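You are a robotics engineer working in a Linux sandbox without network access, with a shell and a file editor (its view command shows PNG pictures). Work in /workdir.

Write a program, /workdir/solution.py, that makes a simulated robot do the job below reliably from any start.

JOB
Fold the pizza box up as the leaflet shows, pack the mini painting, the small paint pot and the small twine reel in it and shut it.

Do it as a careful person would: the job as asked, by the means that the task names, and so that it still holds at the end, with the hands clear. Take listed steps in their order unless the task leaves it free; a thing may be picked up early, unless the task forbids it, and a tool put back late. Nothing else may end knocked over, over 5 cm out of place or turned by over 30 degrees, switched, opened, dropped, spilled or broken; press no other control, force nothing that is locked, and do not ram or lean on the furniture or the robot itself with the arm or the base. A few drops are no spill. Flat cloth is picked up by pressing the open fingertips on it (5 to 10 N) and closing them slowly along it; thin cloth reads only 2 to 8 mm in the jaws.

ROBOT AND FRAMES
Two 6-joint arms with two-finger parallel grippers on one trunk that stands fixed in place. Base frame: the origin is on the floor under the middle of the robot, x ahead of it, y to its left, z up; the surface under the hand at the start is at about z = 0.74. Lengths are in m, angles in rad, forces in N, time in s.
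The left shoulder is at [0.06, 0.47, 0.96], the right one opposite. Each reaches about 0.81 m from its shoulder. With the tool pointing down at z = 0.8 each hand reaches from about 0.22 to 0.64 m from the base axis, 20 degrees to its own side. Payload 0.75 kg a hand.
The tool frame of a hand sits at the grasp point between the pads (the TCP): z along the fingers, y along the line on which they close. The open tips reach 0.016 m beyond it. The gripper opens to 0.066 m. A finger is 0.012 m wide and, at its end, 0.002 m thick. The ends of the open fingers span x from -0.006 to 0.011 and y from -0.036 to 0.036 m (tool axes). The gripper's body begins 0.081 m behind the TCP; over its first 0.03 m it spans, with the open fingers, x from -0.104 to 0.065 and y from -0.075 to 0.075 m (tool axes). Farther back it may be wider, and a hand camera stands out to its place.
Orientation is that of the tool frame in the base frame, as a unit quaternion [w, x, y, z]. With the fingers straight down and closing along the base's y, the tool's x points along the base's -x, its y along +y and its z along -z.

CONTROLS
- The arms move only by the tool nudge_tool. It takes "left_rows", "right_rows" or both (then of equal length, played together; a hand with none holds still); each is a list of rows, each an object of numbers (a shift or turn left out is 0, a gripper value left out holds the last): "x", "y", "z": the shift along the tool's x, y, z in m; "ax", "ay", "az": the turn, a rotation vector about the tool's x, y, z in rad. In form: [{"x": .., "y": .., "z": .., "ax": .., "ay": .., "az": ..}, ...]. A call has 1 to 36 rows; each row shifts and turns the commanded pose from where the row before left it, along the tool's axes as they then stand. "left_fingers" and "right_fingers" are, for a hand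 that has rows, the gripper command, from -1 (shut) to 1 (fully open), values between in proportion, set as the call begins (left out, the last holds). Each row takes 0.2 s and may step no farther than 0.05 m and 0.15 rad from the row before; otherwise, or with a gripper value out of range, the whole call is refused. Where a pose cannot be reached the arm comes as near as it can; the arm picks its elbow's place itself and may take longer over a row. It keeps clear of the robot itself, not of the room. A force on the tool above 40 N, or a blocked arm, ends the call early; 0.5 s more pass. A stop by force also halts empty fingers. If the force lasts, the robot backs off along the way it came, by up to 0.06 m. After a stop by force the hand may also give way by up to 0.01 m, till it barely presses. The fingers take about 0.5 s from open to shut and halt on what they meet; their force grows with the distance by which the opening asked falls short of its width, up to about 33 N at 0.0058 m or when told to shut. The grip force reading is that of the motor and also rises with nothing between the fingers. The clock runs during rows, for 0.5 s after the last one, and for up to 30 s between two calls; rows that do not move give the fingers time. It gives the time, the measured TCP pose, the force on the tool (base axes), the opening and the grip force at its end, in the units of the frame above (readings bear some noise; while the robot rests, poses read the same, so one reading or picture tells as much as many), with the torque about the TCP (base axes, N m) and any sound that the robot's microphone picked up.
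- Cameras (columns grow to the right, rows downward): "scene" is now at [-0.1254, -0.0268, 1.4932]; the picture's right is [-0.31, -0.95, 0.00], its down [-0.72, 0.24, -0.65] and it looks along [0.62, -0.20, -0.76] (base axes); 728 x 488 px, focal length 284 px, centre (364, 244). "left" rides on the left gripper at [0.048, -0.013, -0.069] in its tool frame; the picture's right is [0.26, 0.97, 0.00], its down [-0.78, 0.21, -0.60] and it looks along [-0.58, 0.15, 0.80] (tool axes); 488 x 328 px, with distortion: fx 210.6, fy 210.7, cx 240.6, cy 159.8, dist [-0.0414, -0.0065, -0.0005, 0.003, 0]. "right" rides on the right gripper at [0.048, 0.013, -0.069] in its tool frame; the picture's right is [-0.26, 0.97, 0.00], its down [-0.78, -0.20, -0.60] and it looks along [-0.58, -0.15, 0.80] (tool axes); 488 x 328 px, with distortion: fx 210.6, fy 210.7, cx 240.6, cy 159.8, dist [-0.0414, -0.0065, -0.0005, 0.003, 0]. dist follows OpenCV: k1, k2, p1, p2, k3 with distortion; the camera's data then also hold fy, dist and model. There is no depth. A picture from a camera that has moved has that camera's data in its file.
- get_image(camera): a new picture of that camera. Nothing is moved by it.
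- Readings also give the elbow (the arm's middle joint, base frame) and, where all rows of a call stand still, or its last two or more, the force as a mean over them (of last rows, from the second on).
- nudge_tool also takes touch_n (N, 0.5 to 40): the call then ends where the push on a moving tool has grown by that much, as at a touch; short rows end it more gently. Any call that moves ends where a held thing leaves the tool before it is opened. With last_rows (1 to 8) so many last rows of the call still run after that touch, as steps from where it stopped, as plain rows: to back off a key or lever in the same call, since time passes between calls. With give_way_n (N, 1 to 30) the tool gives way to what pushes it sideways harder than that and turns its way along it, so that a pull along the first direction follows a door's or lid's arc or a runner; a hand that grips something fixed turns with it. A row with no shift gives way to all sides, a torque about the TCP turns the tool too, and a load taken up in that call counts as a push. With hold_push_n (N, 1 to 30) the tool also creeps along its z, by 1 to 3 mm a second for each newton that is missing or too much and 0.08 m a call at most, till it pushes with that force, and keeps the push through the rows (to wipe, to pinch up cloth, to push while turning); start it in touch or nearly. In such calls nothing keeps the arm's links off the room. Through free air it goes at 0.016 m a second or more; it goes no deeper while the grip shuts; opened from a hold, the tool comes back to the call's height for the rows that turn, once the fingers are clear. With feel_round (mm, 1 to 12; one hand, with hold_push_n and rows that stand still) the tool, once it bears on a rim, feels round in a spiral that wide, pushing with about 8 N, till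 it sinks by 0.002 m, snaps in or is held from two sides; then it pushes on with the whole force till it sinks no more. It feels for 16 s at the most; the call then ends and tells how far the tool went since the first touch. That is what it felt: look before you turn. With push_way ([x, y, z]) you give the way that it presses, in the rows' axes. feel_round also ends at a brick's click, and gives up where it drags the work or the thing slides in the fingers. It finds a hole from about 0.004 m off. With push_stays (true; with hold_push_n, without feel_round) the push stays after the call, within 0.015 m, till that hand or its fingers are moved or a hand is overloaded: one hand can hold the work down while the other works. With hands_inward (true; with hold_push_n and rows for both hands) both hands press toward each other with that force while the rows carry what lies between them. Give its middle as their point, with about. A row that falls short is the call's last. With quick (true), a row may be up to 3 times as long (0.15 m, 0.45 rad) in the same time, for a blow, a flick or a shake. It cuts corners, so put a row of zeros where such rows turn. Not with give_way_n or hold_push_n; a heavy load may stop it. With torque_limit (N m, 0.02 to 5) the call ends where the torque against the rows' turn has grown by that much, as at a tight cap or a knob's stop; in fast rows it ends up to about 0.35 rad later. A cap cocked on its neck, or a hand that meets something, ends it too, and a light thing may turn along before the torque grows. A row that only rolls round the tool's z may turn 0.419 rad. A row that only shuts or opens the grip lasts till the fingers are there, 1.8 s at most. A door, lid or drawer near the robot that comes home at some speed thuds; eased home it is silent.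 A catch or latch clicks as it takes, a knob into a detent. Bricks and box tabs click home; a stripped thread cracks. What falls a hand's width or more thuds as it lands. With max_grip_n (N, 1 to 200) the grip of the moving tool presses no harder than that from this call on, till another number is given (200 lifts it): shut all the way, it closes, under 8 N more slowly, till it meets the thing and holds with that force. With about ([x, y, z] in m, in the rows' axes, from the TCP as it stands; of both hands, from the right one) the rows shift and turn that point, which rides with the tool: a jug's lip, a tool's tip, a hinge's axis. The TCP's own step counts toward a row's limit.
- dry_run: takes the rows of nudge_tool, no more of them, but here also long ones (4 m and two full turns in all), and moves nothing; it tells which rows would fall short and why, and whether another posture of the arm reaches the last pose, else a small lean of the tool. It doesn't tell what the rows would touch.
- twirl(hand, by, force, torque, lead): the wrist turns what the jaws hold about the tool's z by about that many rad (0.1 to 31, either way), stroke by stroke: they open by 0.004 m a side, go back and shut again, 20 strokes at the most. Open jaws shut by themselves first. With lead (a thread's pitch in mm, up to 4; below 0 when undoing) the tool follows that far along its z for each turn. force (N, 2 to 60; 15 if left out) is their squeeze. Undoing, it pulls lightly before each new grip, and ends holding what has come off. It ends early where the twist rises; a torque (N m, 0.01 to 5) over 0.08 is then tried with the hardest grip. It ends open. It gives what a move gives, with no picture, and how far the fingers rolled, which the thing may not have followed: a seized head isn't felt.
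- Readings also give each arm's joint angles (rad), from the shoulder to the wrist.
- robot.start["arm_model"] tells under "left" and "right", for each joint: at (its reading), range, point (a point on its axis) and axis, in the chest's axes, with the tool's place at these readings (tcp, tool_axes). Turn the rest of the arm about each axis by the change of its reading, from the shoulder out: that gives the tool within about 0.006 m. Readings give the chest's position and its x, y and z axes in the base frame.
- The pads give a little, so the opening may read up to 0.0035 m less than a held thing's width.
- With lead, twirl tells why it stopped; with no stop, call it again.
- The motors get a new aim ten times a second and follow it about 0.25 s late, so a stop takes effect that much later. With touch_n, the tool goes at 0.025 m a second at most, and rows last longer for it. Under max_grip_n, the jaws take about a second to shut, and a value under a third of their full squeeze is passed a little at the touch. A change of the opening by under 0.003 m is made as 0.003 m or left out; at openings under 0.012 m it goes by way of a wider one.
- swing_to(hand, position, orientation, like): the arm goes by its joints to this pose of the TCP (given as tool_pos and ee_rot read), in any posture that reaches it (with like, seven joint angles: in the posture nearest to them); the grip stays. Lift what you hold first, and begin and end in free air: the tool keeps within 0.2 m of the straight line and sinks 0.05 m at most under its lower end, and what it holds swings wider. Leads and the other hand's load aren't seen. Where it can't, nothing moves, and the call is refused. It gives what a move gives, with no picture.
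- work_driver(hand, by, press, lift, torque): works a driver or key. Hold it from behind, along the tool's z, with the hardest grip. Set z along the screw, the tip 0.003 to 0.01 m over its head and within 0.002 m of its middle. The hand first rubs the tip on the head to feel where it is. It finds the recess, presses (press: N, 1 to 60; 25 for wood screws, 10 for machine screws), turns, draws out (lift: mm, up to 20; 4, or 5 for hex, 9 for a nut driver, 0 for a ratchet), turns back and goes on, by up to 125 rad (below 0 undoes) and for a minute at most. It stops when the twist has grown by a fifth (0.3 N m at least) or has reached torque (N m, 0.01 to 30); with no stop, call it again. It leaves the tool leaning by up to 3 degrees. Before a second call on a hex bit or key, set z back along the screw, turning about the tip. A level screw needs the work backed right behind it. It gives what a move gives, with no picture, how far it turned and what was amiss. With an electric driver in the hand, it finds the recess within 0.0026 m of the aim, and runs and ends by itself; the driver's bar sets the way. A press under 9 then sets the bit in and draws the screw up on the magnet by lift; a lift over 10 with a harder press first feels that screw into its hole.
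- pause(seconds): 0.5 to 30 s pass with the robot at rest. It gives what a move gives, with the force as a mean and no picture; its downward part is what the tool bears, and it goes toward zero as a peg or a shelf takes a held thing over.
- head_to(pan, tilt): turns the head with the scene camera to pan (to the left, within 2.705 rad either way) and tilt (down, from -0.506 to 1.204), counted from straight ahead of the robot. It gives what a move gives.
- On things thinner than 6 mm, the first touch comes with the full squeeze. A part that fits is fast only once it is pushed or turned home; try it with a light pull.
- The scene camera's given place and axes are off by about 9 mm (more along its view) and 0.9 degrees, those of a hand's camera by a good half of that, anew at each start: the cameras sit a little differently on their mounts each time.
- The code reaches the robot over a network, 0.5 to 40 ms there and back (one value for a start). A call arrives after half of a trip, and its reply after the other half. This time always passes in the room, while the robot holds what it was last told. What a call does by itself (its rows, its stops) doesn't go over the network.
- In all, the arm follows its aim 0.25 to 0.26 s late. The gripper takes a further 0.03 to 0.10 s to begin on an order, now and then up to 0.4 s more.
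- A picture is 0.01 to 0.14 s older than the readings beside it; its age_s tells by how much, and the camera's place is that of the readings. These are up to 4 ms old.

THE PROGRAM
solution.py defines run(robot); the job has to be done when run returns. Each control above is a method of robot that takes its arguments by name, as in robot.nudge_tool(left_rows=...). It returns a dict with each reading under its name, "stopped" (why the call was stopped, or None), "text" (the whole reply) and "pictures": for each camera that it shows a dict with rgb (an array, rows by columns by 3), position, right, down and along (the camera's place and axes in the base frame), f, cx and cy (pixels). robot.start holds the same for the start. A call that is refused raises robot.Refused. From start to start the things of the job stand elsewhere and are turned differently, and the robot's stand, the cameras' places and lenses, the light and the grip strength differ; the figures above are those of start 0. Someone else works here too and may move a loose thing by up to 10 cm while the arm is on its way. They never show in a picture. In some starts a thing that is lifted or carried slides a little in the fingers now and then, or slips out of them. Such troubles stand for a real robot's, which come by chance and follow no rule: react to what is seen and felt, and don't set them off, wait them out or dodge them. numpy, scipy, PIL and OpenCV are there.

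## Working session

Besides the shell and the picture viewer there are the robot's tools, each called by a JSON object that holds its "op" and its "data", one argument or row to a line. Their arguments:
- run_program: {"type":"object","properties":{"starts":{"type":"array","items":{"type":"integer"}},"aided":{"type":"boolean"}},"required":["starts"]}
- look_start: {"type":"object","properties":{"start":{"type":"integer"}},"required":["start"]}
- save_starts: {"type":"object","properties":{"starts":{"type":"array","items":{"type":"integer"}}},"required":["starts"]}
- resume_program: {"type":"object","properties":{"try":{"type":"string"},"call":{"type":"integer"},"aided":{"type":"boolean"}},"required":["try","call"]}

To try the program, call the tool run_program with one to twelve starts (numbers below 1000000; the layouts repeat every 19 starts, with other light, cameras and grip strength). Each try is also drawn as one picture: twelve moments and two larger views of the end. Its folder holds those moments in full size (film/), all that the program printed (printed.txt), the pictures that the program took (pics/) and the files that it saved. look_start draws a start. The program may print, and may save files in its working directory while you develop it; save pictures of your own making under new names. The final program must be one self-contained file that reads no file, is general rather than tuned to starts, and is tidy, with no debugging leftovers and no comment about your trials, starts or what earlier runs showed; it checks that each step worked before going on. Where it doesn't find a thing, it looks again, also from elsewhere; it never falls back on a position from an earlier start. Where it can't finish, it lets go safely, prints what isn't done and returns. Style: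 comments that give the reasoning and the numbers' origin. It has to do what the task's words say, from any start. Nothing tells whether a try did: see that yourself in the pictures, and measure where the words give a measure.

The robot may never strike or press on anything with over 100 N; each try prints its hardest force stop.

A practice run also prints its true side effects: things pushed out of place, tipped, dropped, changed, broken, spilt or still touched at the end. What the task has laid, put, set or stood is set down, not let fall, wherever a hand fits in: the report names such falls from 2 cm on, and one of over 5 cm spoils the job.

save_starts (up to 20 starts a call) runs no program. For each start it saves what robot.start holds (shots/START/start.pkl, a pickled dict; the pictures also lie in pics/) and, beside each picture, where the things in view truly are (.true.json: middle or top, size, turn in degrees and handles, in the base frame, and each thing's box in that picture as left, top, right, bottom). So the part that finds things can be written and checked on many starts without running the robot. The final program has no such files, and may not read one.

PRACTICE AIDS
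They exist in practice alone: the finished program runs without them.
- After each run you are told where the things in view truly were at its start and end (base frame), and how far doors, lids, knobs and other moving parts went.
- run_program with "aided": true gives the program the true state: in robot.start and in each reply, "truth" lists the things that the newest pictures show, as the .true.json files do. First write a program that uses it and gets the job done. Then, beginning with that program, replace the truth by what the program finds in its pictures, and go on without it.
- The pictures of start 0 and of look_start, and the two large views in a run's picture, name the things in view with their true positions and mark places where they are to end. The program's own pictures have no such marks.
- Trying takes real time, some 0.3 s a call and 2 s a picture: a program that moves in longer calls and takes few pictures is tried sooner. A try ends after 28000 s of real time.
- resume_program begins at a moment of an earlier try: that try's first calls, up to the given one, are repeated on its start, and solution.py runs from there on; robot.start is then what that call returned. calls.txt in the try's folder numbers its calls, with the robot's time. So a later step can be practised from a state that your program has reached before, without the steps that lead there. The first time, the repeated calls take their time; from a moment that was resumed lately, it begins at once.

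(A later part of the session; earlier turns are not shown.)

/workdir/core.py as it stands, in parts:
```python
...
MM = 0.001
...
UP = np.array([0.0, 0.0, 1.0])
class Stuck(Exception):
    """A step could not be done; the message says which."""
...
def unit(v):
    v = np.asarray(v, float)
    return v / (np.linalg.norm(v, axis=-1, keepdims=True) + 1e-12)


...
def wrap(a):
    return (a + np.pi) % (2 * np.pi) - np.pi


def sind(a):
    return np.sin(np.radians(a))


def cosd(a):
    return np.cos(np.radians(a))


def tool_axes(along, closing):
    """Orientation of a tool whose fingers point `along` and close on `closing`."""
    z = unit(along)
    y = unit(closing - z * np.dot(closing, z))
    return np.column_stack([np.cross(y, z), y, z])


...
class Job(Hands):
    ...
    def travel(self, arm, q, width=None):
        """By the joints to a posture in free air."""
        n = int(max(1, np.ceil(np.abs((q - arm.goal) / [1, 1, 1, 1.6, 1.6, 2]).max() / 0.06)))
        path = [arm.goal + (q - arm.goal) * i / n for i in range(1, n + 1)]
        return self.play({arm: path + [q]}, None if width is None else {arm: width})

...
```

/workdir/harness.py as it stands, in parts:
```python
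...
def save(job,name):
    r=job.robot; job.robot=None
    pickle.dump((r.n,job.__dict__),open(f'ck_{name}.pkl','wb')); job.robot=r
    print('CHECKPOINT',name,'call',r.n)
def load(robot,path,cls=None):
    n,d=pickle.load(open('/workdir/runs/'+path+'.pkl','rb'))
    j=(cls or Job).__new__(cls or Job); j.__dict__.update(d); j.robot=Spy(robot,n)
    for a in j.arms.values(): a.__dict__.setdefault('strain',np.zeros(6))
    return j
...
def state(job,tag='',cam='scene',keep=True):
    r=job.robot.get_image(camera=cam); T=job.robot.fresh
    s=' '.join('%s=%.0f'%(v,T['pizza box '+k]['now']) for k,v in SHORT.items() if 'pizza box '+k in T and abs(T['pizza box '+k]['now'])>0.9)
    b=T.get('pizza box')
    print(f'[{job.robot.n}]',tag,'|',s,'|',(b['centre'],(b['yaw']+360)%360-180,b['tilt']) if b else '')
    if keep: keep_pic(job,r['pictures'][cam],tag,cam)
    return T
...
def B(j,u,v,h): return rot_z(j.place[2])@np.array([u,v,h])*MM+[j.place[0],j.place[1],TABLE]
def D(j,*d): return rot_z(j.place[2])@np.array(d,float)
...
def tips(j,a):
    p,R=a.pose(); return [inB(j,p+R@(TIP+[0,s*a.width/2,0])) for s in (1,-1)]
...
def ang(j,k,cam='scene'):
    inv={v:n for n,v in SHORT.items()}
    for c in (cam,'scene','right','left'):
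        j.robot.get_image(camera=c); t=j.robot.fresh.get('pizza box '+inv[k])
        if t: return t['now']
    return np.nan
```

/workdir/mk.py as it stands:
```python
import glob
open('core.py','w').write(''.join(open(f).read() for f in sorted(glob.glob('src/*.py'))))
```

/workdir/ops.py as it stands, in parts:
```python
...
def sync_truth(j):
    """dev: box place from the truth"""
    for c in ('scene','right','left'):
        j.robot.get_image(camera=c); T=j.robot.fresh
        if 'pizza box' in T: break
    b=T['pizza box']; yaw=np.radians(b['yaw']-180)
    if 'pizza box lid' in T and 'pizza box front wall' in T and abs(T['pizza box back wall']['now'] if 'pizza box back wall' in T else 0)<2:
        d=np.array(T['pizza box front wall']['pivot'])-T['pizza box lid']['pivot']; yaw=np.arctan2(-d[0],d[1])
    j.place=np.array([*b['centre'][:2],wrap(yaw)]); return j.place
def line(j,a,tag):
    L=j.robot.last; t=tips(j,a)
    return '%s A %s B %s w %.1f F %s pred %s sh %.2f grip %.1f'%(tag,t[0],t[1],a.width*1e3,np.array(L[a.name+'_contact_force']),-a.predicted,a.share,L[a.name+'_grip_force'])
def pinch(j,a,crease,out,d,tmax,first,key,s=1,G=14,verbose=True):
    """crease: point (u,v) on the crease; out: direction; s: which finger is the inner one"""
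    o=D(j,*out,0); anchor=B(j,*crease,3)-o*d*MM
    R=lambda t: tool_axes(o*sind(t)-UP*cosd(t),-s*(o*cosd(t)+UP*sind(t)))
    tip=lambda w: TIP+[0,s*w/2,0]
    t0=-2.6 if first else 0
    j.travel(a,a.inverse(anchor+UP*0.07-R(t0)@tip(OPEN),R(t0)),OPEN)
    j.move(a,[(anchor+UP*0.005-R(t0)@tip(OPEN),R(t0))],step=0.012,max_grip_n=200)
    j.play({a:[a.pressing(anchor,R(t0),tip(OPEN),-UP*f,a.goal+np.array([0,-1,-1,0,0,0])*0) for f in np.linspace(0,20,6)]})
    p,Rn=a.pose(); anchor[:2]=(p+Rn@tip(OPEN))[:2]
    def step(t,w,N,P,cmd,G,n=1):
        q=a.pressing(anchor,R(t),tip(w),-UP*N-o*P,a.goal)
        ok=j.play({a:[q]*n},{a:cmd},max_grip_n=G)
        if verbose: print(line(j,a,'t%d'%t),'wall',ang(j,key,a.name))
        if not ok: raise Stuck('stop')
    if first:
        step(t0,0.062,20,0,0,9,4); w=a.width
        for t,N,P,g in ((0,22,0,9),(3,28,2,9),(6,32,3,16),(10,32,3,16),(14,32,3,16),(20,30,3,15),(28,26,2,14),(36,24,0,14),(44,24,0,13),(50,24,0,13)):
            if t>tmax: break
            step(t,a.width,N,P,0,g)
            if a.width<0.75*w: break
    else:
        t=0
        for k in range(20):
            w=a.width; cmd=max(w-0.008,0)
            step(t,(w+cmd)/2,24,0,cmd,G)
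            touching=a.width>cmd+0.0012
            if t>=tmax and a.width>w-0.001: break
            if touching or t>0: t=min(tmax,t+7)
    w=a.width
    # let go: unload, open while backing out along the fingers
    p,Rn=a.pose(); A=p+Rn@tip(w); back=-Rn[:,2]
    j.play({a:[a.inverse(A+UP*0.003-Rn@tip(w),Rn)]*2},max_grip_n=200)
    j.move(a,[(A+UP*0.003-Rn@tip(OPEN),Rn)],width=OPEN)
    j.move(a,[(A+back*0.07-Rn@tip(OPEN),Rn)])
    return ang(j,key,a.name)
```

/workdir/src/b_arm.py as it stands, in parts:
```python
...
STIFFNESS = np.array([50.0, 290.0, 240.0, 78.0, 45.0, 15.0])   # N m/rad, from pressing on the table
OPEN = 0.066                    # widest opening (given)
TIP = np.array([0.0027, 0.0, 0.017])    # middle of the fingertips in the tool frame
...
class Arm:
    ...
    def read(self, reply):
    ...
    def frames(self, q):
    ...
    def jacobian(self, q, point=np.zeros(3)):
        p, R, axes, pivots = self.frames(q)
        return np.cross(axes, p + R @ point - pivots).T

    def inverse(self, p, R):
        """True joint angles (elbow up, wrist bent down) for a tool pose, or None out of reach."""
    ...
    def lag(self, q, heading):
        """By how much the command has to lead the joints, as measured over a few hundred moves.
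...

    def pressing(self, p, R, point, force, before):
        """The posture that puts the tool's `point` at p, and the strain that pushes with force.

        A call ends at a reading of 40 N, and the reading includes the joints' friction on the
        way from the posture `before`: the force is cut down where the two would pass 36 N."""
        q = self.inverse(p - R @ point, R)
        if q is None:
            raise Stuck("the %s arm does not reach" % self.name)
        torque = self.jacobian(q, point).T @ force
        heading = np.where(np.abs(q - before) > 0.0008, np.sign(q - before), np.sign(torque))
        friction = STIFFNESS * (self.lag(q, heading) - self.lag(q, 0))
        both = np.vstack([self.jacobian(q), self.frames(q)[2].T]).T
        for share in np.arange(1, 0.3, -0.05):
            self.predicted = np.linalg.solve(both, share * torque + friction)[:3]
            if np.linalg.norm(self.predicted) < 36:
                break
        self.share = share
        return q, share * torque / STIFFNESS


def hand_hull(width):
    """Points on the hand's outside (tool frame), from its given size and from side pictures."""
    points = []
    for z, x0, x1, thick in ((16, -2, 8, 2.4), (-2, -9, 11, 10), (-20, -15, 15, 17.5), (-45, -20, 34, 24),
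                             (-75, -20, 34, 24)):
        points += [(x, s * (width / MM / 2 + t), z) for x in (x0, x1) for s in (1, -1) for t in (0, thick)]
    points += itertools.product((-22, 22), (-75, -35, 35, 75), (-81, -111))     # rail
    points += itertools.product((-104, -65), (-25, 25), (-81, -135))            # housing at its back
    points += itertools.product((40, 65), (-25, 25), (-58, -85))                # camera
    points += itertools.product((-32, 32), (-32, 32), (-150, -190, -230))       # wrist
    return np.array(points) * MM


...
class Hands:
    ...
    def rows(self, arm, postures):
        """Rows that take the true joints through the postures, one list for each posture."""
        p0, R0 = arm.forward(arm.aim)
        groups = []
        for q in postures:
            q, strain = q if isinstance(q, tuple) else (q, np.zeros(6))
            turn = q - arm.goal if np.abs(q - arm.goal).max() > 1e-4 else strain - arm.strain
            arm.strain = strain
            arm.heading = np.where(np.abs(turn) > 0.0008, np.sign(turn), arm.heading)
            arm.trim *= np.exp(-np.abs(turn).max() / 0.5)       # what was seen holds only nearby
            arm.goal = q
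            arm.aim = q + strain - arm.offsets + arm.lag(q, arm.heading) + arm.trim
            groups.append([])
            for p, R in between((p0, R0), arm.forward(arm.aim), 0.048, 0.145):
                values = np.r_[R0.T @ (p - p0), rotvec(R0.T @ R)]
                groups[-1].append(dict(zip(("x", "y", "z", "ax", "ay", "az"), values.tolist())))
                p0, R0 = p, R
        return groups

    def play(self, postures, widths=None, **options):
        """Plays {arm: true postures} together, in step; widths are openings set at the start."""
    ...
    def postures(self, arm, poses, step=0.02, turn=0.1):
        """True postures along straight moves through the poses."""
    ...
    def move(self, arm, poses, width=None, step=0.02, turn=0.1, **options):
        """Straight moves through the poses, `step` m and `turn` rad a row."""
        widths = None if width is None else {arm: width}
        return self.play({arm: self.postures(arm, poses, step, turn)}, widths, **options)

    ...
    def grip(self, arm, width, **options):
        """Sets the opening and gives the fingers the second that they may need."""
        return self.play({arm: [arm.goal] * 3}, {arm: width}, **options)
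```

```bash
cd /workdir; python3 - <<'E'
s=open('src/b_arm.py').read()
i=s.index("    def pressing("); k=s.index("\ndef hand_hull")
s=s[:i]+'''    def pressing(self, p, R, point, force, before):
        """The posture that puts the tool's `point` at p, and the strain that pushes with force.

        Friction is led for on the way from the posture `before`. Along the push that lead is
        taken out again, as a hand that bears on something does not move that way."""
        q = self.inverse(p - R @ point, R)
        if q is None:
            raise Stuck("the %s arm does not reach" % self.name)
        J = self.jacobian(q, point)
        lead = STIFFNESS * (self.lag(q, self.new_heading(q - before)) - self.lag(q, 0))
        self.predicted = np.linalg.solve(np.vstack([J, self.frames(q)[2].T]).T, lead)[:3]
        force = force - unit(force) * (unit(force) @ self.predicted)
        self.predicted += force
        return q, J.T @ force / STIFFNESS

    def new_heading(self, turn):
        return np.where(np.abs(turn) > 0.0008, np.sign(turn), self.heading)

'''+s[k:]
s=s.replace("""            turn = q - arm.goal if np.abs(q - arm.goal).max() > 1e-4 else strain - arm.strain
            arm.strain = strain
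            arm.heading = np.where(np.abs(turn) > 0.0008, np.sign(turn), arm.heading)
            arm.trim *= np.exp(-np.abs(turn).max() / 0.5)       # what was seen holds only nearby
""","""            arm.heading = arm.new_heading(q - arm.goal)
""")
s=s.replace(" + arm.trim\n","\n")
open('src/b_arm.py','w').write(s)
s=open('ops.py').read()
i=s.index("def line(")
s=s[:i]+'''def line(j,a,tag):
    L=j.robot.last; t=tips(j,a)
    return '%s A %s w %.1f F %s pred %s grip %.1f'%(tag,t[0],a.width*1e3,np.round(L[a.name+'_contact_force']),-a.predicted.round(),L[a.name+'_grip_force'])
def pinch(j,a,crease,out,d,tmax,first,key,s=1,G=10,N=30,verbose=True):
    """crease: point (u,v) on the crease; out: direction; s: which finger is the inner one"""
    o=D(j,*out,0); anchor=B(j,*crease,3)-o*d*MM
    R=lambda t: tool_axes(o*sind(t)-UP*cosd(t),-s*(o*cosd(t)+UP*sind(t)))
    tip=lambda w: TIP+[0,s*w/2,0]
    t0=-2.6 if first else 0
    j.travel(a,a.inverse(anchor+UP*0.06-R(t0)@tip(OPEN),R(t0)),OPEN)
    j.move(a,[(anchor+UP*0.005-R(t0)@tip(OPEN),R(t0))],step=0.012,max_grip_n=200)
    j.play({a:[a.pressing(anchor,R(t0),tip(OPEN),-UP*f,a.goal) for f in np.linspace(4,N,5)]})
    def step(t,w,cmd,G,n=1,P=0,say=True):
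        q=a.pressing(anchor,R(t),tip(w),-UP*N-o*P,a.goal)
        ok=j.play({a:[q]*n},{a:cmd},max_grip_n=G)
        if verbose and say: print(line(j,a,'t%d'%t),'wall',ang(j,key,a.name),j.robot.fresh.get('pizza box',{}).get('centre'))
        if not ok: raise Stuck('stop')
    if first:
        step(t0,0.062,0,9,4); w=a.width
        for t,P,g in ((3,1,9),(6,3,15),(12,3,15),(20,2,13),(28,0,G),(36,0,G),(44,0,G),(50,0,G)):
            if t>tmax: break
            step(t,a.width,0,g,P=P)
            if a.width<0.75*w: break
    else:
        t=0
        for k in range(20):
            w=a.width; cmd=max(w-0.008,0)
            step(t,(w+cmd)/2,cmd,G)
            touching=a.width>cmd+0.0012
            if t>=tmax and a.width>w-0.001: break
            if touching or t>0 or w<0.05: t=min(tmax,t+8)
    t=min(t,tmax); w=a.width
    n=int(max((OPEN-w)/0.012,t/16))+1
    for k in range(1,n+1):
        wk=w+(OPEN-w)*k/n; step(t*(1-k/n),wk,wk,G,say=k==n)
    j.play({a:[a.pressing(anchor,R(0),tip(OPEN),-UP*f,a.goal) for f in (15,3)]},max_grip_n=200)
    j.move(a,[(anchor+UP*0.06-R(0)@tip(OPEN),R(0))])
    return ang(j,key,a.name)
'''
open('ops.py','w').write(s)
E
python3 mk.py
```

```text
(no output)
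```

{"op": "resume_program", "data": {
  "try": "008_start12",
  "call": 34,
  "aided": true
}}

```text
start 12: the program crashed; ended at 108 s after 38 calls; force stops 1, the hardest at 40 N; side effects: kit box is still touched; picture: runs/030_start12/film.png
truly, at the start (base frame, m): pizza box middle [0.368, -0.109, 0.741], turned 165.0 degrees; mini painting middle [0.455, 0.193, 0.752], turned -92.0 degrees; pizza box inside top [0.367, -0.11, 0.743], turned 165.0 degrees; small paint pot middle [0.365, 0.197, 0.754], turned -92.0 degrees; small twine reel middle [0.288, 0.199, 0.754], turned -92.0 degrees; pizza box right side middle [0.256, -0.079, 0.741], turned to 0.0 degrees (shut 90.0, open 0.0); pizza box right front ear middle [0.287, 0.039, 0.741], turned to -0.0 degrees (shut 90.0, open 0.0); pizza box front wall middle [0.399, 0.008, 0.741], turned to -0.0 degrees (shut 90.0, open 0.0); pizza box right back ear middle [0.226, -0.196, 0.741], turned to 0.0 degrees (shut 90.0, open 0.0); pizza box wall top middle [0.406, 0.034, 0.741], turned to -0.0 degrees (shut 90.0, open 0.0); pizza box inner wall middle [0.412, 0.06, 0.741], turned to 0.0 degrees (shut 90.0, open 0.0); pizza box back wall middle [0.337, -0.226, 0.741], turned to -0.0 degrees (shut 90.0, open 0.0); pizza box left side middle [0.48, -0.138, 0.741], turned to 0.0 degrees (shut 90.0, open 0.0); pizza box left front ear middle [0.511, -0.02, 0.741], turned to -0.0 degrees (shut 90.0, open 0.0); pizza box left back ear middle [0.449, -0.255, 0.741], turned to 0.0 degrees (shut 90.0, open 0.0); kit tray middle [0.375, 0.196, 0.745], turned -92.0 degrees
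truly, at the end (base frame, m): pizza box middle [0.363, -0.109, 0.741], turned 165.0 degrees; mini painting middle [0.455, 0.193, 0.752], turned -92.0 degrees; pizza box inside top [0.362, -0.11, 0.743], turned 165.0 degrees; small paint pot middle [0.365, 0.197, 0.754], turned -92.0 degrees; small twine reel middle [0.288, 0.199, 0.754], turned -92.0 degrees; pizza box left side middle [0.472, -0.137, 0.752], turned to 25.4 degrees (shut 90.0, open 0.0); pizza box left back ear middle [0.442, -0.253, 0.752], turned to 0.1 degrees (shut 90.0, open 0.0); pizza box left front ear middle [0.503, -0.019, 0.752], turned to -0.0 degrees (shut 90.0, open 0.0); pizza box back wall middle [0.332, -0.225, 0.742], turned to 0.2 degrees (shut 90.0, open 0.0); pizza box front wall middle [0.393, 0.008, 0.742], turned to 0.2 degrees (shut 90.0, open 0.0); pizza box wall top middle [0.4, 0.035, 0.742], turned to -0.0 degrees (shut 90.0, open 0.0); box leaflet middle [0.643, -0.112, 0.873], turned -87.0 degrees; pizza box inner wall middle [0.407, 0.061, 0.742], turned to -0.0 degrees (shut 90.0, open 0.0); pizza box right side middle [0.251, -0.079, 0.742], turned to 0.1 degrees (shut 90.0, open 0.0); pizza box left lid wing middle [0.404, -0.367, 0.742], turned to 0.2 degrees (shut 90.0, open 0.0); pizza box right back ear middle [0.22, -0.196, 0.742], turned to 0.3 degrees (shut 90.0, open 0.0)
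truly, parts that move: pizza box right side turns from 90 (shut) to 0 (open) degrees: 0 at the start, 0 to 0.1 on the way, 0.1 at the end; pizza box right front ear turns from 90 (shut) to 0 (open) degrees: -0 at the start, -0 to -0 on the way, 0 at the end; pizza box front wall turns from 90 (shut) to 0 (open) degrees: -0 at the start, -0 to 0.2 on the way, 0.2 at the end; pizza box right back ear turns from 90 (shut) to 0 (open) degrees: 0 at the start, 0 to 0.3 on the way, 0.3 at the end; pizza box wall top turns from 90 (shut) to 0 (open) degrees: -0 at the start, -0 to -0 on the way, -0 at the end; pizza box inner wall turns from 90 (shut) to 0 (open) degrees: 0 at the start, 0 to 0 on the way, -0 at the end; pizza box back wall turns from 90 (shut) to 0 (open) degrees: -0 at the start, -0 to 0.2 on the way, 0.2 at the end; pizza box left side turns from 90 (shut) to 0 (open) degrees: 0 at the start, 0 to 51.6 on the way, 25.4 at the end
t-2 A [77.8  0.8  3. ] w 62.0 F [ 8.  6. 31.] pred [23. 18. 30.] grip 9.1 wall 0.2 [0.368, -0.109, 0.741]
t3 A [77.4  0.6  3.2] w 61.7 F [10.  7. 30.] pred [22. 17. 29.] grip 8.7 wall 7.1 [0.368, -0.109, 0.741]
t6 A [77.8  0.7  3.3] w 61.1 F [14.  7. 29.] pred [23. 16. 28.] grip 15.9 wall 11.3 [0.368, -0.109, 0.741]
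t12 A [77.4  0.9  3.3] w 60.8 F [15.  9. 26.] pred [21. 15. 29.] grip 14.7 wall 18.4 [0.368, -0.109, 0.741]
t20 A [77.7  0.7  3.8] w 59.8 F [12.  9. 30.] pred [18. 15. 29.] grip 10.3 wall 28.8 [0.368, -0.109, 0.741]
t28 A [78.5  0.6  3.8] w 34.7 F [-1.  2. 26.] pred [14. 16. 30.] grip 0.0 wall 11.1 [0.369, -0.109, 0.741]
t0 A [77.1  0.4  3.2] w 65.7 F [-9. -7. 26.] pred [-22. -17.  30.] grip 0.7 wall 11.1 [0.367, -0.109, 0.741]
rest 11.1 [ 0.4 -0.1 -0.3]
CHECKPOINT s1 call 57
t0 A [78.3 -0.8  2.8] w 59.8 F [ 8.  7. 30.] pred [21. 17. 30.] grip 0.0 wall 11.1 [0.368, -0.109, 0.741]
t8 A [78.5 -0.8  3.3] w 58.0 F [12.  9. 28.] pred [18. 16. 30.] grip 8.2 wall 21.3 [0.368, -0.109, 0.741]
t16 A [78.6 -0.8  3.4] w 56.7 F [11.  9. 28.] pred [16. 16. 30.] grip 9.0 wall 31.8 [0.368, -0.109, 0.741]
t24 A [78.6 -0.8  3.8] w 55.5 F [10. 10. 29.] pred [14. 16. 30.] grip 9.7 wall 41.9 [0.368, -0.109, 0.741]
t32 A [78.4 -0.4  4.1] w 53.9 F [ 6.  8. 33.] pred [13. 16. 30.] grip 8.0 wall 51.6 [0.368, -0.109, 0.741]
   [71] STOPPED stopped in row 2 (right hand): the force on the tool passed its limit at 40 N (the readings are from after the stop); the commanded pose is now the measured one
t40 A [86.  -1.5  5.3] w 45.6 F [ 1.  4. -1.] pred [ 0. -0. 30.] grip 0.1 wall 25.4 [0.363, -0.109, 0.741]
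Traceback (most recent call last):
  File "solution.py", line 8, in run
    r=pinch(j,a,(91.7,0),(1,0),d,50 if d<35 else 36,False,'fS'); print('d',d,'rest',r,sync_truth(j)); state(j,'stage')
  File "/workdir/ops.py", line 38, in pinch
    step(t,(w+cmd)/2,cmd,G)
    ~~~~^^^^^^^^^^^^^^^^^^^
  File "/workdir/ops.py", line 27, in step
    if not ok: raise Stuck('stop')
               ^^^^^^^^^^^^^^^^^^^
core.Stuck: stop
```

```bash
cd /workdir; python3 - <<'E'
s=open('ops.py').read()
i=s.index("def pinch(")
s=s[:i]+'''def pinch_width(L,d,th,t):
    """opening (mm) at which the outer finger touches a wall at th"""
    w=(L*cosd(th)+d)*cosd(t)+(L*sind(th)-1.5)*sind(t)+1.5*sind(th-t)
    if th-t>85: w=max(w,(d*sind(th)+1.5*(1+cosd(th)))/sind(th-t))
    return w
def pinch_plan(L,d,rest,tmax,upto):
    """(tilt, width, angle) steps"""
    out=[]; l0=L*sind(rest)-1.5
    for th in np.arange(rest,upto+0.1,1.0):
        x,z=L*cosd(th)+d,L*sind(th)-1.5
        t=np.degrees(np.arctan2(z,x)-np.arcsin(min(1,l0/np.hypot(x,z))))
        t=max(t,th-80,out[-1][0] if out else 0)
        if t>tmax and th-tmax<50: break
        t=min(t,tmax)
        if x*cosd(t)+z*sind(t)<0.5: break
        out.append((t,pinch_width(L,d,th,t),th))
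    steps=[out[0]]
    for e in out[1:]:
        if e[0]-steps[-1][0]>=9 or steps[-1][1]-e[1]>=7 or e is out[-1]: steps.append(e)
    return steps
class Pinch:
    def __init__(p,j,a,crease,out,L,key,s=1,verbose=True):
        p.__dict__.update(j=j,a=a,crease=crease,o=D(j,*out,0),L=L,key=key,s=s,verbose=verbose,t=0,N=24,extra=0)
    def R(p,t): return tool_axes(p.o*sind(t)-UP*cosd(t),-p.s*(p.o*cosd(t)+UP*sind(t)))
    def tip(p,w): return TIP+[0,p.s*w/2,0]
    def pose(p,h,t=0): return p.anchor+UP*h-p.R(t)@p.tip(OPEN),p.R(t)
    def down(p,d,t,N,far=False):
        j,a=p.j,p.a; p.anchor=B(j,*p.crease,3)-p.o*d*MM; p.N=N; p.t=t; p.extra=0
        if far: j.travel(a,a.inverse(*p.pose(0.075,t)),OPEN)
        qs=j.postures(a,[p.pose(0.006,t)],0.012)
        j.play({a:qs+[a.pressing(p.anchor,p.R(t),p.tip(OPEN),-UP*f,a.goal+(qs[-1]-a.goal)*0) for f in np.linspace(4,N,4)]},{a:OPEN},max_grip_n=200)
    def step(p,t,w,cmd,G,n=1,P=0,say=True):
        j,a=p.j,p.a
        q=a.pressing(p.anchor,p.R(t),p.tip(w),-UP*(p.N+p.extra)-p.o*P,a.goal)
        ok=j.play({a:[q]*n},{a:cmd},max_grip_n=G); p.t=t
        p.extra+=0.5*(p.N-j.robot.last[a.name+'_contact_force'][2])
        if p.verbose and say: print(line(j,a,'t%d/%.0f'%(t,w*1e3)),'wall',ang(j,p.key,a.name),j.robot.fresh.get('pizza box',{}).get('centre'))
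        if not ok: raise Stuck('stop')
    def back(p,to=0):
        t,w=p.t,p.a.width; n=int(max((OPEN-w)/0.013,t/20))+1
        for k in range(1,n+1):
            wk=w+(OPEN-w)*k/n; p.step(t+(to-t)*k/n,wk,wk,12,say=k==n)
    def up(p,h):
        j,a=p.j,p.a
        j.play({a:[a.pressing(p.anchor,p.R(p.t),p.tip(OPEN),-UP*f,a.goal) for f in (12,2)]+[a.inverse(*p.pose(x,p.t)) for x in np.arange(0.004,h+0.001,0.012)]},max_grip_n=200)
    def crack(p):
        a=p.a; p.step(-2.6,(p.L+14.5)*MM,0,9,4); w=a.width
        for t,P,g in ((4,2,15),(11,3,15),(19,2,15)):
            p.step(t,a.width,0,g,P=P)
            if a.width<0.75*w: break
    def fold(p,d,rest,tmax,upto=178):
        for t,w,th in pinch_plan(p.L,d,rest,tmax,upto):
            p.step(t,max(w*MM,p.a.width-0.008),max(0,w*MM-0.003),12)
        return th
def wall(j,a,crease,out,L,key,s=1,verbose=True,last=True):
    p=Pinch(j,a,crease,out,L,key,s,verbose); d=62-L
    p.down(d,-2.6,28,True); p.crack(); p.N=23; p.back(-1.5); r=ang(j,key,a.name); print(key,'rest',r)
    p.fold(d,r,50); p.back(); p.up(0.006); r=ang(j,key,a.name); print(key,'rest',r,sync_truth(j))
    for tmax in (50,36)[:1+last]:
        d=min(L+2,61-L*cosd(r)); p.down(d,0,23); p.fold(d,r,tmax); p.back(); p.up(0.006); r=ang(j,key,a.name); print(key,'d',d,'rest',r,sync_truth(j))
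    j.move(a,[p.pose(0.08)])
def shift(j,a,lean,to):
    """clamp the far wall and move the box"""
    def pose(h):
        z=D(j,-sind(lean),0,-cosd(lean)); R=tool_axes(z,D(j,-1,0,0))
        return B(j,91.7,0,1.5)-z*h*MM-R@TIP,R
    j.travel(a,a.inverse(*pose(75)),0.04); j.move(a,[pose(18)],step=0.012); j.grip(a,0,max_grip_n=20)
    start=j.place.copy(); poses=[]
    for k in np.linspace(0,1,12)[1:]:
        j.place=start+(np.array(to)-start)*k; poses.append(pose(18))
    j.move(a,poses); j.grip(a,0.03,max_grip_n=200); j.move(a,[pose(80)])
    print('moved',sync_truth(j)*[1000,1000,57.3])
'''
open('ops.py','w').write(s)
E
cat > solution.py <<'E'
import sys; sys.path.insert(0,'/workdir')
from ops import *
def run(robot):
    j=load(robot,'008_start12/ck_cal'); a=j.arms['right']
    wall(j,a,(91.7,0),(1,0),47.9,'fS'); state(j,'far'); save(j,'far')
    shift(j,a,90-ang(j,'fS'),(0.385,-0.17,0)); state(j,'moved')
    wall(j,a,(-91.7,0),(-1,0),47.9,'nS',s=-1,verbose=False); state(j,'near'); save(j,'near')
E
```

```text
(no output)
```

{"op": "resume_program", "data": {
  "try": "008_start12",
  "call": 34,
  "aided": true
}}

```text
start 12: the program crashed; ended at 104 s after 37 calls; force stops 1, the hardest at 41 N; side effects: none; picture: runs/031_start12/film.png
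truly, at the start (base frame, m): pizza box middle [0.368, -0.109, 0.741], turned 165.0 degrees; mini painting middle [0.455, 0.193, 0.752], turned -92.0 degrees; pizza box inside top [0.367, -0.11, 0.743], turned 165.0 degrees; small paint pot middle [0.365, 0.197, 0.754], turned -92.0 degrees; small twine reel middle [0.288, 0.199, 0.754], turned -92.0 degrees; pizza box right side middle [0.256, -0.079, 0.741], turned to 0.0 degrees (shut 90.0, open 0.0); pizza box right front ear middle [0.287, 0.039, 0.741], turned to -0.0 degrees (shut 90.0, open 0.0); pizza box front wall middle [0.399, 0.008, 0.741], turned to -0.0 degrees (shut 90.0, open 0.0); pizza box right back ear middle [0.226, -0.196, 0.741], turned to 0.0 degrees (shut 90.0, open 0.0); pizza box wall top middle [0.406, 0.034, 0.741], turned to -0.0 degrees (shut 90.0, open 0.0); pizza box inner wall middle [0.412, 0.06, 0.741], turned to 0.0 degrees (shut 90.0, open 0.0); pizza box back wall middle [0.337, -0.226, 0.741], turned to -0.0 degrees (shut 90.0, open 0.0); pizza box left side middle [0.48, -0.138, 0.741], turned to 0.0 degrees (shut 90.0, open 0.0); pizza box left front ear middle [0.511, -0.02, 0.741], turned to -0.0 degrees (shut 90.0, open 0.0); pizza box left back ear middle [0.449, -0.255, 0.741], turned to 0.0 degrees (shut 90.0, open 0.0); kit tray middle [0.375, 0.196, 0.745], turned -92.0 degrees
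truly, at the end (base frame, m): pizza box middle [0.365, -0.109, 0.741], turned 165.0 degrees; mini painting middle [0.455, 0.193, 0.752], turned -92.0 degrees; pizza box inside top [0.364, -0.111, 0.743], turned 165.0 degrees; small paint pot middle [0.365, 0.197, 0.754], turned -92.0 degrees; small twine reel middle [0.288, 0.199, 0.754], turned -92.0 degrees; pizza box left side middle [0.474, -0.138, 0.753], turned to 28.8 degrees (shut 90.0, open 0.0); pizza box left back ear middle [0.443, -0.254, 0.753], turned to 0.1 degrees (shut 90.0, open 0.0); pizza box left front ear middle [0.505, -0.019, 0.753], turned to 0.0 degrees (shut 90.0, open 0.0); pizza box back wall middle [0.334, -0.226, 0.742], turned to 0.1 degrees (shut 90.0, open 0.0); pizza box front wall middle [0.396, 0.008, 0.742], turned to 0.2 degrees (shut 90.0, open 0.0); box leaflet middle [0.643, -0.112, 0.873], turned -87.0 degrees; pizza box wall top middle [0.402, 0.034, 0.742], turned to -0.0 degrees (shut 90.0, open 0.0); pizza box inner wall middle [0.409, 0.06, 0.742], turned to -0.0 degrees (shut 90.0, open 0.0); pizza box right side middle [0.253, -0.08, 0.742], turned to 0.0 degrees (shut 90.0, open 0.0); pizza box left lid wing middle [0.406, -0.368, 0.742], turned to 0.0 degrees (shut 90.0, open 0.0); pizza box right back ear middle [0.223, -0.196, 0.742], turned to 0.0 degrees (shut 90.0, open 0.0)
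truly, parts that move: pizza box right side turns from 90 (shut) to 0 (open) degrees: 0 at the start, 0 to 0 on the way, 0 at the end; pizza box right front ear turns from 90 (shut) to 0 (open) degrees: -0 at the start, -0 to -0 on the way, 0 at the end; pizza box front wall turns from 90 (shut) to 0 (open) degrees: -0 at the start, -0 to 0.2 on the way, 0.2 at the end; pizza box right back ear turns from 90 (shut) to 0 (open) degrees: 0 at the start, 0 to 0 on the way, 0 at the end; pizza box wall top turns from 90 (shut) to 0 (open) degrees: -0 at the start, -0 to -0 on the way, -0 at the end; pizza box inner wall turns from 90 (shut) to 0 (open) degrees: 0 at the start, 0 to 0 on the way, -0 at the end; pizza box back wall turns from 90 (shut) to 0 (open) degrees: -0 at the start, -0 to 0.2 on the way, 0.1 at the end; pizza box left side turns from 90 (shut) to 0 (open) degrees: 0 at the start, 0 to 63.2 on the way, 28.8 at the end
09, 0.741]
t11/61 A [77.8 -0.   3.4] w 60.5 F [17. 10. 24.] pred [21. 15. 27.] grip 13.9 wall 17.6 [0.368, -0.109, 0.741]
t19/60 A [77.7  0.1  3.6] w 59.5 F [15. 10. 30.] pred [18. 15. 30.] grip 15.1 wall 27.8 [0.368, -0.109, 0.741]
t-1/66 A [76.2 -0.5  3.1] w 66.0 F [-11.  -8.  23.] pred [-22. -18.  25.] grip 0.2 wall 7.9 [0.366, -0.109, 0.741]
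fS rest 7.9
t0/62 A [76.6 -0.5  3.2] w 61.1 F [ 4.  6. 27.] pred [21. 17. 25.] grip 6.8 wall 9.1 [0.366, -0.109, 0.741]
t9/61 A [76.7 -0.2  3.3] w 60.1 F [ 8.  7. 23.] pred [18. 16. 23.] grip 7.0 wall 20.8 [0.366, -0.109, 0.741]
t18/60 A [76.9 -0.6  3.6] w 58.9 F [ 8.  8. 22.] pred [16. 16. 23.] grip 6.1 wall 33.0 [0.366, -0.109, 0.741]
t28/58 A [78.  -0.3  4. ] w 56.1 F [ 6.  6. 25.] pred [14. 16. 24.] grip 4.2 wall 44.5 [0.366, -0.109, 0.741]
t37/56 A [79.5  0.4  4.3] w 53.3 F [-0.  1. 17.] pred [ 0. -1. 23.] grip 1.1 wall 55.3 [0.366, -0.109, 0.741]
t46/54 A [81.9  0.4  4.8] w 49.9 F [ 0. -0. 22.] pred [ 0.  0. 25.] grip 0.0 wall 61.6 [0.366, -0.109, 0.741]
t49/53 A [81.9  0.5  4.4] w 50.2 F [-1. -2. 23.] pred [ 0.  0. 26.] grip 0.1 wall 63.2 [0.366, -0.109, 0.741]
t0/66 A [81.   0.1  3.2] w 65.7 F [-4. -4. 21.] pred [-22. -17.  27.] grip 0.0 wall 28.8 [0.365, -0.109, 0.741]
fS rest 28.8 [ 0.4 -0.1 -0.3]
   [70] STOPPED stopped in row 1 (right hand): the force on the tool passed its limit at 41 N (the readings are from after the stop); the commanded pose is now the measured one
t0/62 A [75.2 -2.5  3.3] w 60.8 F [-6. -5.  1.] pred [20. 17. 23.] grip 0.1 wall 28.8 [0.365, -0.109, 0.741]
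Traceback (most recent call last):
  File "solution.py", line 5, in run
    wall(j,a,(91.7,0),(1,0),47.9,'fS'); state(j,'far'); save(j,'far')
    ~~~~^^^^^^^^^^^^^^^^^^^^^^^^^^^^^^
  File "/workdir/ops.py", line 73, in wall
    d=min(L+2,61-L*cosd(r)); p.down(d,0,23); p.fold(d,r,tmax); p.back(); p.up(0.006); r=ang(j,key,a.name); print(key,'d',d,'rest',r,sync_truth(j))
                                             ~~~~~~^^^^^^^^^^
  File "/workdir/ops.py", line 66, in fold
    p.step(t,max(w*MM,p.a.width-0.008),max(0,w*MM-0.003),12)
    ~~~~~~^^^^^^^^^^^^^^^^^^^^^^^^^^^^^^^^^^^^^^^^^^^^^^^^^^
  File "/workdir/ops.py", line 51, in step
    if not ok: raise Stuck('stop')
               ^^^^^^^^^^^^^^^^^^^
core.Stuck: stop
```

```bash
cd /workdir; python3 - <<'E'
s=open('src/b_arm.py').read()
i=s.index("    def pressing("); k=s.index("    def new_heading")
s=s[:i]+'''    def pressing(self, p, R, point, force, before):
        """The posture that puts the tool's `point` at p, and the strain that pushes with force.

        The force reading includes the joints' friction, up to 25 N of it, and a call ends at
        40 N. So a hand that bears on something gets only half of its lead for friction, on the
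        way from the posture `before`, and the push is cut to what keeps the reading at 32 N."""
        q = self.inverse(p - R @ point, R)
        if q is None:
            raise Stuck("the %s arm does not reach" % self.name)
        J = self.jacobian(q, point)
        lead = (self.lag(q, self.new_heading(q - before)) - self.lag(q, 0)) / 2
        read = np.linalg.solve(np.vstack([J, self.frames(q)[2].T]).T, STIFFNESS * lead)[:3]
        while np.linalg.norm(force + read) > 32:
            force = force * 0.97
        self.predicted = force + read
        return q, J.T @ force / STIFFNESS - lead

'''+s[k:]
open('src/b_arm.py','w').write(s)
s=open('ops.py').read()
s=s.replace("        p.extra+=0.5*(p.N-j.robot.last[a.name+'_contact_force'][2])\n","")
s=s.replace("p.down(d,-2.6,28,True); p.crack(); p.N=23;","p.down(d,-2.6,33,True); p.crack(); p.N=27;")
s=s.replace("p.down(d,0,23)","p.down(d,0,27)")
s=s.replace("p.step(t,max(w*MM,p.a.width-0.008),max(0,w*MM-0.003),12)","p.step(t,max(w*MM,p.a.width-0.008),max(0,w*MM-0.005),10,P=2)")
open('ops.py','w').write(s)
E
python3 mk.py
cat > solution.py <<'E'
import sys; sys.path.insert(0,'/workdir')
from ops import *
def run(robot):
    j=load(robot,'008_start12/ck_cal'); a=j.arms['right']; L=47.9; key='fS'
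    p=Pinch(j,a,(91.7,0),(1,0),L,key,1,True); d=62-L
    p.down(d,-2.6,33,True); p.crack(); p.N=27; p.back(-1.5); r=ang(j,key,a.name); print(key,'rest',r)
    p.fold(d,r,50); p.back(); r=ang(j,key,a.name); print(key,'rest',r)
    p.verbose=False
    for dwell in (0.5,5,30):
        p.fold(d,r,50,90); x=ang(j,key,a.name); j.robot.pause(seconds=dwell); y=ang(j,key,a.name); p.back(); r=ang(j,key,a.name); print('dwell',dwell,x,y,'rest',r)
    p.up(0.06); save(j,'d')
E
```

```text
(no output)
```

{"op": "resume_program", "data": {
  "try": "008_start12",
  "call": 34,
  "aided": true
}}

```text
start 12: the program ran to its end; ended at 175 s after 78 calls; force stops 0; side effects: none; picture: runs/032_start12/film.png
truly, at the start (base frame, m): pizza box middle [0.368, -0.109, 0.741], turned 165.0 degrees; mini painting middle [0.455, 0.193, 0.752], turned -92.0 degrees; pizza box inside top [0.367, -0.11, 0.743], turned 165.0 degrees; small paint pot middle [0.365, 0.197, 0.754], turned -92.0 degrees; small twine reel middle [0.288, 0.199, 0.754], turned -92.0 degrees; pizza box right side middle [0.256, -0.079, 0.741], turned to 0.0 degrees (shut 90.0, open 0.0); pizza box right front ear middle [0.287, 0.039, 0.741], turned to -0.0 degrees (shut 90.0, open 0.0); pizza box front wall middle [0.399, 0.008, 0.741], turned to -0.0 degrees (shut 90.0, open 0.0); pizza box right back ear middle [0.226, -0.196, 0.741], turned to 0.0 degrees (shut 90.0, open 0.0); pizza box wall top middle [0.406, 0.034, 0.741], turned to -0.0 degrees (shut 90.0, open 0.0); pizza box inner wall middle [0.412, 0.06, 0.741], turned to 0.0 degrees (shut 90.0, open 0.0); pizza box back wall middle [0.337, -0.226, 0.741], turned to -0.0 degrees (shut 90.0, open 0.0); pizza box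 left side middle [0.48, -0.138, 0.741], turned to 0.0 degrees (shut 90.0, open 0.0); pizza box left front ear middle [0.511, -0.02, 0.741], turned to -0.0 degrees (shut 90.0, open 0.0); pizza box left back ear middle [0.449, -0.255, 0.741], turned to 0.0 degrees (shut 90.0, open 0.0); kit tray middle [0.375, 0.196, 0.745], turned -92.0 degrees
truly, at the end (base frame, m): pizza box middle [0.351, -0.113, 0.741], turned 166.0 degrees; mini painting middle [0.455, 0.193, 0.752], turned -92.0 degrees; pizza box inside top [0.351, -0.114, 0.743], turned 166.0 degrees; small paint pot middle [0.365, 0.197, 0.754], turned -92.0 degrees; small twine reel middle [0.288, 0.199, 0.754], turned -92.0 degrees; pizza box left side middle [0.46, -0.139, 0.754], turned to 31.4 degrees (shut 90.0, open 0.0); pizza box left front ear middle [0.489, -0.02, 0.754], turned to 0.2 degrees (shut 90.0, open 0.0); pizza box left back ear middle [0.432, -0.256, 0.754], turned to 0.3 degrees (shut 90.0, open 0.0); box leaflet middle [0.643, -0.112, 0.873], turned -87.0 degrees; pizza box front wall middle [0.38, 0.005, 0.742], turned to 0.8 degrees (shut 90.0, open 0.0); pizza box back wall middle [0.323, -0.23, 0.742], turned to 0.1 degrees (shut 90.0, open 0.0); pizza box wall top middle [0.386, 0.031, 0.742], turned to -0.0 degrees (shut 90.0, open 0.0); pizza box inner wall middle [0.392, 0.057, 0.743], turned to -0.0 degrees (shut 90.0, open 0.0); pizza box right side middle [0.239, -0.086, 0.742], turned to 0.2 degrees (shut 90.0, open 0.0); pizza box left lid wing middle [0.398, -0.37, 0.742], turned to 0.1 degrees (shut 90.0, open 0.0); pizza box right front ear middle [0.268, 0.033, 0.742], turned to 0.3 degrees (shut 90.0, open 0.0)
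truly, parts that move: pizza box right side turns from 90 (shut) to 0 (open) degrees: 0 at the start, 0 to 0.2 on the way, 0.2 at the end; pizza box right front ear turns from 90 (shut) to 0 (open) degrees: -0 at the start, -0 to 0.3 on the way, 0.3 at the end; pizza box front wall turns from 90 (shut) to 0 (open) degrees: -0 at the start, -0 to 0.9 on the way, 0.8 at the end; pizza box right back ear turns from 90 (shut) to 0 (open) degrees: 0 at the start, 0 to 0.2 on the way, 0.2 at the end; pizza box wall top turns from 90 (shut) to 0 (open) degrees: -0 at the start, -0 to -0 on the way, -0 at the end; pizza box inner wall turns from 90 (shut) to 0 (open) degrees: 0 at the start, 0 to 0 on the way, -0 at the end; pizza box back wall turns from 90 (shut) to 0 (open) degrees: -0 at the start, -0 to 0.2 on the way, 0.1 at the end; pizza box left side turns from 90 (shut) to 0 (open) degrees: 0 at the start, 0 to 65 on the way, 31.4 at the end
t-2/62 A [78.3  0.4  3.2] w 61.1 F [ 5.  4. 30.] pred [11.  9. 28.] grip 8.6 wall 0.2 [0.368, -0.109, 0.741]
t4/61 A [78.2  0.5  3.4] w 60.5 F [12.  7. 26.] pred [12.  8. 28.] grip 15.8 wall 8.4 [0.368, -0.109, 0.741]
t11/60 A [78.5  0.6  3.5] w 59.8 F [14.  9. 25.] pred [12.  7. 28.] grip 14.1 wall 17.3 [0.368, -0.109, 0.741]
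t19/60 A [84.   1.4  3.4] w 0.0 F [-2.  1. 22.] pred [10.  7. 29.] grip 26.0 wall 3.0 [0.374, -0.11, 0.741]
t-1/66 A [74.4 -2.1  3. ] w 66.0 F [-13. -10.  28.] pred [-11.  -9.  29.] grip 0.4 wall 2.7 [0.363, -0.11, 0.741]
fS rest 2.7
t0/62 A [74.3 -1.9  3.1] w 61.1 F [ 3. -0. 27.] pred [13.  8. 23.] grip 8.6 wall 3.8 [0.363, -0.11, 0.741]
t9/62 A [74.5 -1.8  3.3] w 60.1 F [ 2. -0. 25.] pred [11.  8. 23.] grip 9.0 wall 15.9 [0.363, -0.11, 0.741]
t18/61 A [74.7 -1.6  3.7] w 59.2 F [ 5.  3. 26.] pred [10.  7. 23.] grip 10.0 wall 28.0 [0.363, -0.11, 0.741]
t28/59 A [76.3 -1.2  4. ] w 56.4 F [ 4.  4. 24.] pred [ 9.  7. 23.] grip 6.1 wall 39.7 [0.363, -0.11, 0.741]
t37/57 A [78.6 -0.6  4.1] w 53.0 F [-1. -4. 29.] pred [ 2. -1. 32.] grip 2.7 wall 48.7 [0.363, -0.11, 0.741]
t47/55 A [80.9 -0.   4.3] w 50.5 F [-0. -4. 30.] pred [ 2. -0. 32.] grip 1.9 wall 56.3 [0.363, -0.11, 0.741]
t49/55 A [80.9 -0.2  4.2] w 50.2 F [-0. -4. 32.] pred [ 2. -0. 32.] grip 2.4 wall 58.9 [0.363, -0.11, 0.741]
t0/66 A [79.8 -0.3  3.2] w 66.0 F [-6. -4. 24.] pred [-11.  -9.  29.] grip 0.0 wall 26.8 [0.363, -0.11, 0.741]
fS rest 26.8
dwell 0.5 64.8 65.0 rest 32.8
dwell 5 58.3 58.6 rest 31.8
dwell 30 60.4 61.0 rest 31.4
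CHECKPOINT d call 112
```

```bash
cd /workdir; python3 - <<'E'
s=open('ops.py').read()
i=s.index("def pinch_width("); k=s.index("def shift(")
s=s[:i]+'''def pinch_width(L,d,th,t):
    """opening (mm) at which the outer finger touches a wall at th"""
    w=(L*cosd(th)+d)*cosd(t)+(L*sind(th)-1.5)*sind(t)+1.5*sind(th-t)
    if th-t>85: w=max(w,(d*sind(th)+1.5*(1+cosd(th)))/sind(th-t))
    return w
def pinch_plan(L,d,rest,tmax,upto):
    out=[]
    for th in np.arange(rest+8,upto+0.1,1.0):
        t=np.clip(th-78,0,tmax) if rest<60 else np.clip(th-88,0,tmax)
        if (L*cosd(th)+d)*cosd(t)+(L*sind(th)-1.5)*sind(t)<0: break
        out.append((t,pinch_width(L,d,th,t),th))
    steps=[out[0]]
    for e in out[1:]:
        if e[0]-steps[-1][0]>=16 or steps[-1][1]-e[1]>=8 or e is out[-1]: steps.append(e)
    return steps
class Pinch:
    def __init__(p,j,a,crease,out,L,key,s=1,verbose=True):
        p.__dict__.update(j=j,a=a,crease=crease,out=out,L=L,key=key,s=s,verbose=verbose,t=0,N=24); p.o=D(j,*out,0)
    def R(p,t): return tool_axes(p.o*sind(t)-UP*cosd(t),-p.s*(p.o*cosd(t)+UP*sind(t)))
    def tip(p,w): return TIP+[0,p.s*w/2,0]
    def pose(p,h,t=0): return p.anchor+UP*h-p.R(t)@p.tip(OPEN),p.R(t)
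    def down(p,d,t,N,far=False):
        j,a=p.j,p.a; p.o=D(j,*p.out,0); p.anchor=B(j,*p.crease,3)-p.o*d*MM; p.N=N; p.t=t
        if far: j.travel(a,a.inverse(*p.pose(0.075,t)),OPEN)
        j.move(a,[p.pose(0.006,t)],OPEN,0.012,max_grip_n=200)
        j.play({a:[a.pressing(p.anchor,p.R(t),p.tip(OPEN),-UP*f,a.goal) for f in np.linspace(4,N,4)]})
    def step(p,t,w,cmd,G,P=0,say=True,n=1):
        j,a=p.j,p.a; qs=[]; q=a.goal; w0=a.width; m=int(abs(t-p.t)/8)+1
        for k in range(1,m+1):
            qs.append(a.pressing(p.anchor,p.R(p.t+(t-p.t)*k/m),p.tip(w if abs(w-w0)>0.005 else w0+(w-w0)*k/m),-UP*p.N-p.o*P,q)); q=qs[-1][0]
        ok=j.play({a:qs+qs[-1:]*(n-1)},{a:cmd},max_grip_n=G); p.t=t
        if p.verbose and say: print(line(j,a,'t%d/%.0f'%(t,w*1e3)),'wall',ang(j,p.key,a.name),j.robot.fresh.get('pizza box',{}).get('centre',[0])[:2])
        if not ok: raise Stuck('stop')
    def back(p,to=0):
        t,w=p.t,p.a.width; n=int((OPEN-w)/0.013)+1
        for k in range(1,n+1):
            wk=w+(OPEN-w)*k/n; p.step(t+(to-t)*k/n,wk,wk,12,say=False)
    def up(p,h):
        j,a=p.j,p.a
        j.play({a:[a.pressing(p.anchor,p.R(p.t),p.tip(OPEN),-UP*f,a.goal) for f in (12,2)]+[a.inverse(*p.pose(x,p.t)) for x in np.arange(0.006,h+0.001,0.012)]},max_grip_n=200)
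    def lift(p,expect,steps):
        a=p.a; p.step(p.t,expect,expect-0.007,9,n=2); w=a.width
        for t,P,g in steps:
            cmd=a.width-0.006; p.step(t,a.width-0.001,cmd,g,P=P)
    def fold(p,d,rest,tmax,upto=178):
        for t,w,th in pinch_plan(p.L,d,rest,tmax,upto):
            p.step(t,max(w*MM,p.a.width-0.009),max(0,w*MM-0.001),12,P=2)
        return th
def wall(j,a,crease,out,L,key,s=1,verbose=True,last=True):
    p=Pinch(j,a,crease,out,L,key,s,verbose); r=0
    for k,steps in enumerate((((6,2,15),(16,3,15)),((19,3,12),(36,4,7),(55,4,4)),((19,3,10),(36,4,6),(55,4,4)))):
        d=11 if k<2 else 18
        p.down(d,-2.6 if k<2 else -2,33 if k==0 else 28,k==0); p.lift((d+L*cosd(r))*MM,steps); p.back(-2); p.up(0.006)
        r=ang(j,key,a.name); print(key,'rest',r,sync_truth(j))
    for tmax,upto in ((50,150),(36,178))[:1+last]:
        d=min(L+2,61-L*cosd(r)); p.down(d,0,27); p.fold(d,r,tmax,upto); p.back(); p.up(0.006); r=ang(j,key,a.name); print(key,'d',d,'rest',r,sync_truth(j))
    j.move(a,[p.pose(0.08)])
'''+s[k:]
s=s.replace("j.place=np.array([*b['centre'][:2],wrap(yaw)]); return j.place","j.place=np.array([*b['centre'][:2],wrap(yaw)]); return j.place*[1000,1000,57.3]").replace("sync_truth(j)*[1000,1000,57.3]","sync_truth(j)")
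s=s.replace("return '%s A %s w %.1f F %s pred %s grip %.1f'%(tag,t[0],a.width*1e3,np.round(L[a.name+'_contact_force']),-a.predicted.round(),L[a.name+'_grip_force'])","return '%s A %s w %.1f F %s g %.0f'%(tag,t[0].round(),a.width*1e3,np.round(L[a.name+'_contact_force']),L[a.name+'_grip_force'])")
open('ops.py','w').write(s)
E
cat > solution.py <<'E'
import sys; sys.path.insert(0,'/workdir')
from ops import *
def run(robot):
    j=load(robot,'008_start12/ck_cal'); a=j.arms['right']
    wall(j,a,(91.7,0),(1,0),47.9,'fS'); state(j,'far'); save(j,'far')
    shift(j,a,90-ang(j,'fS'),(0.385,-0.17,0)); state(j,'moved'); save(j,'moved')
    wall(j,a,(-91.7,0),(-1,0),47.9,'nS',s=-1,verbose=False); state(j,'near'); save(j,'near')
E
```

```text
(no output)
```

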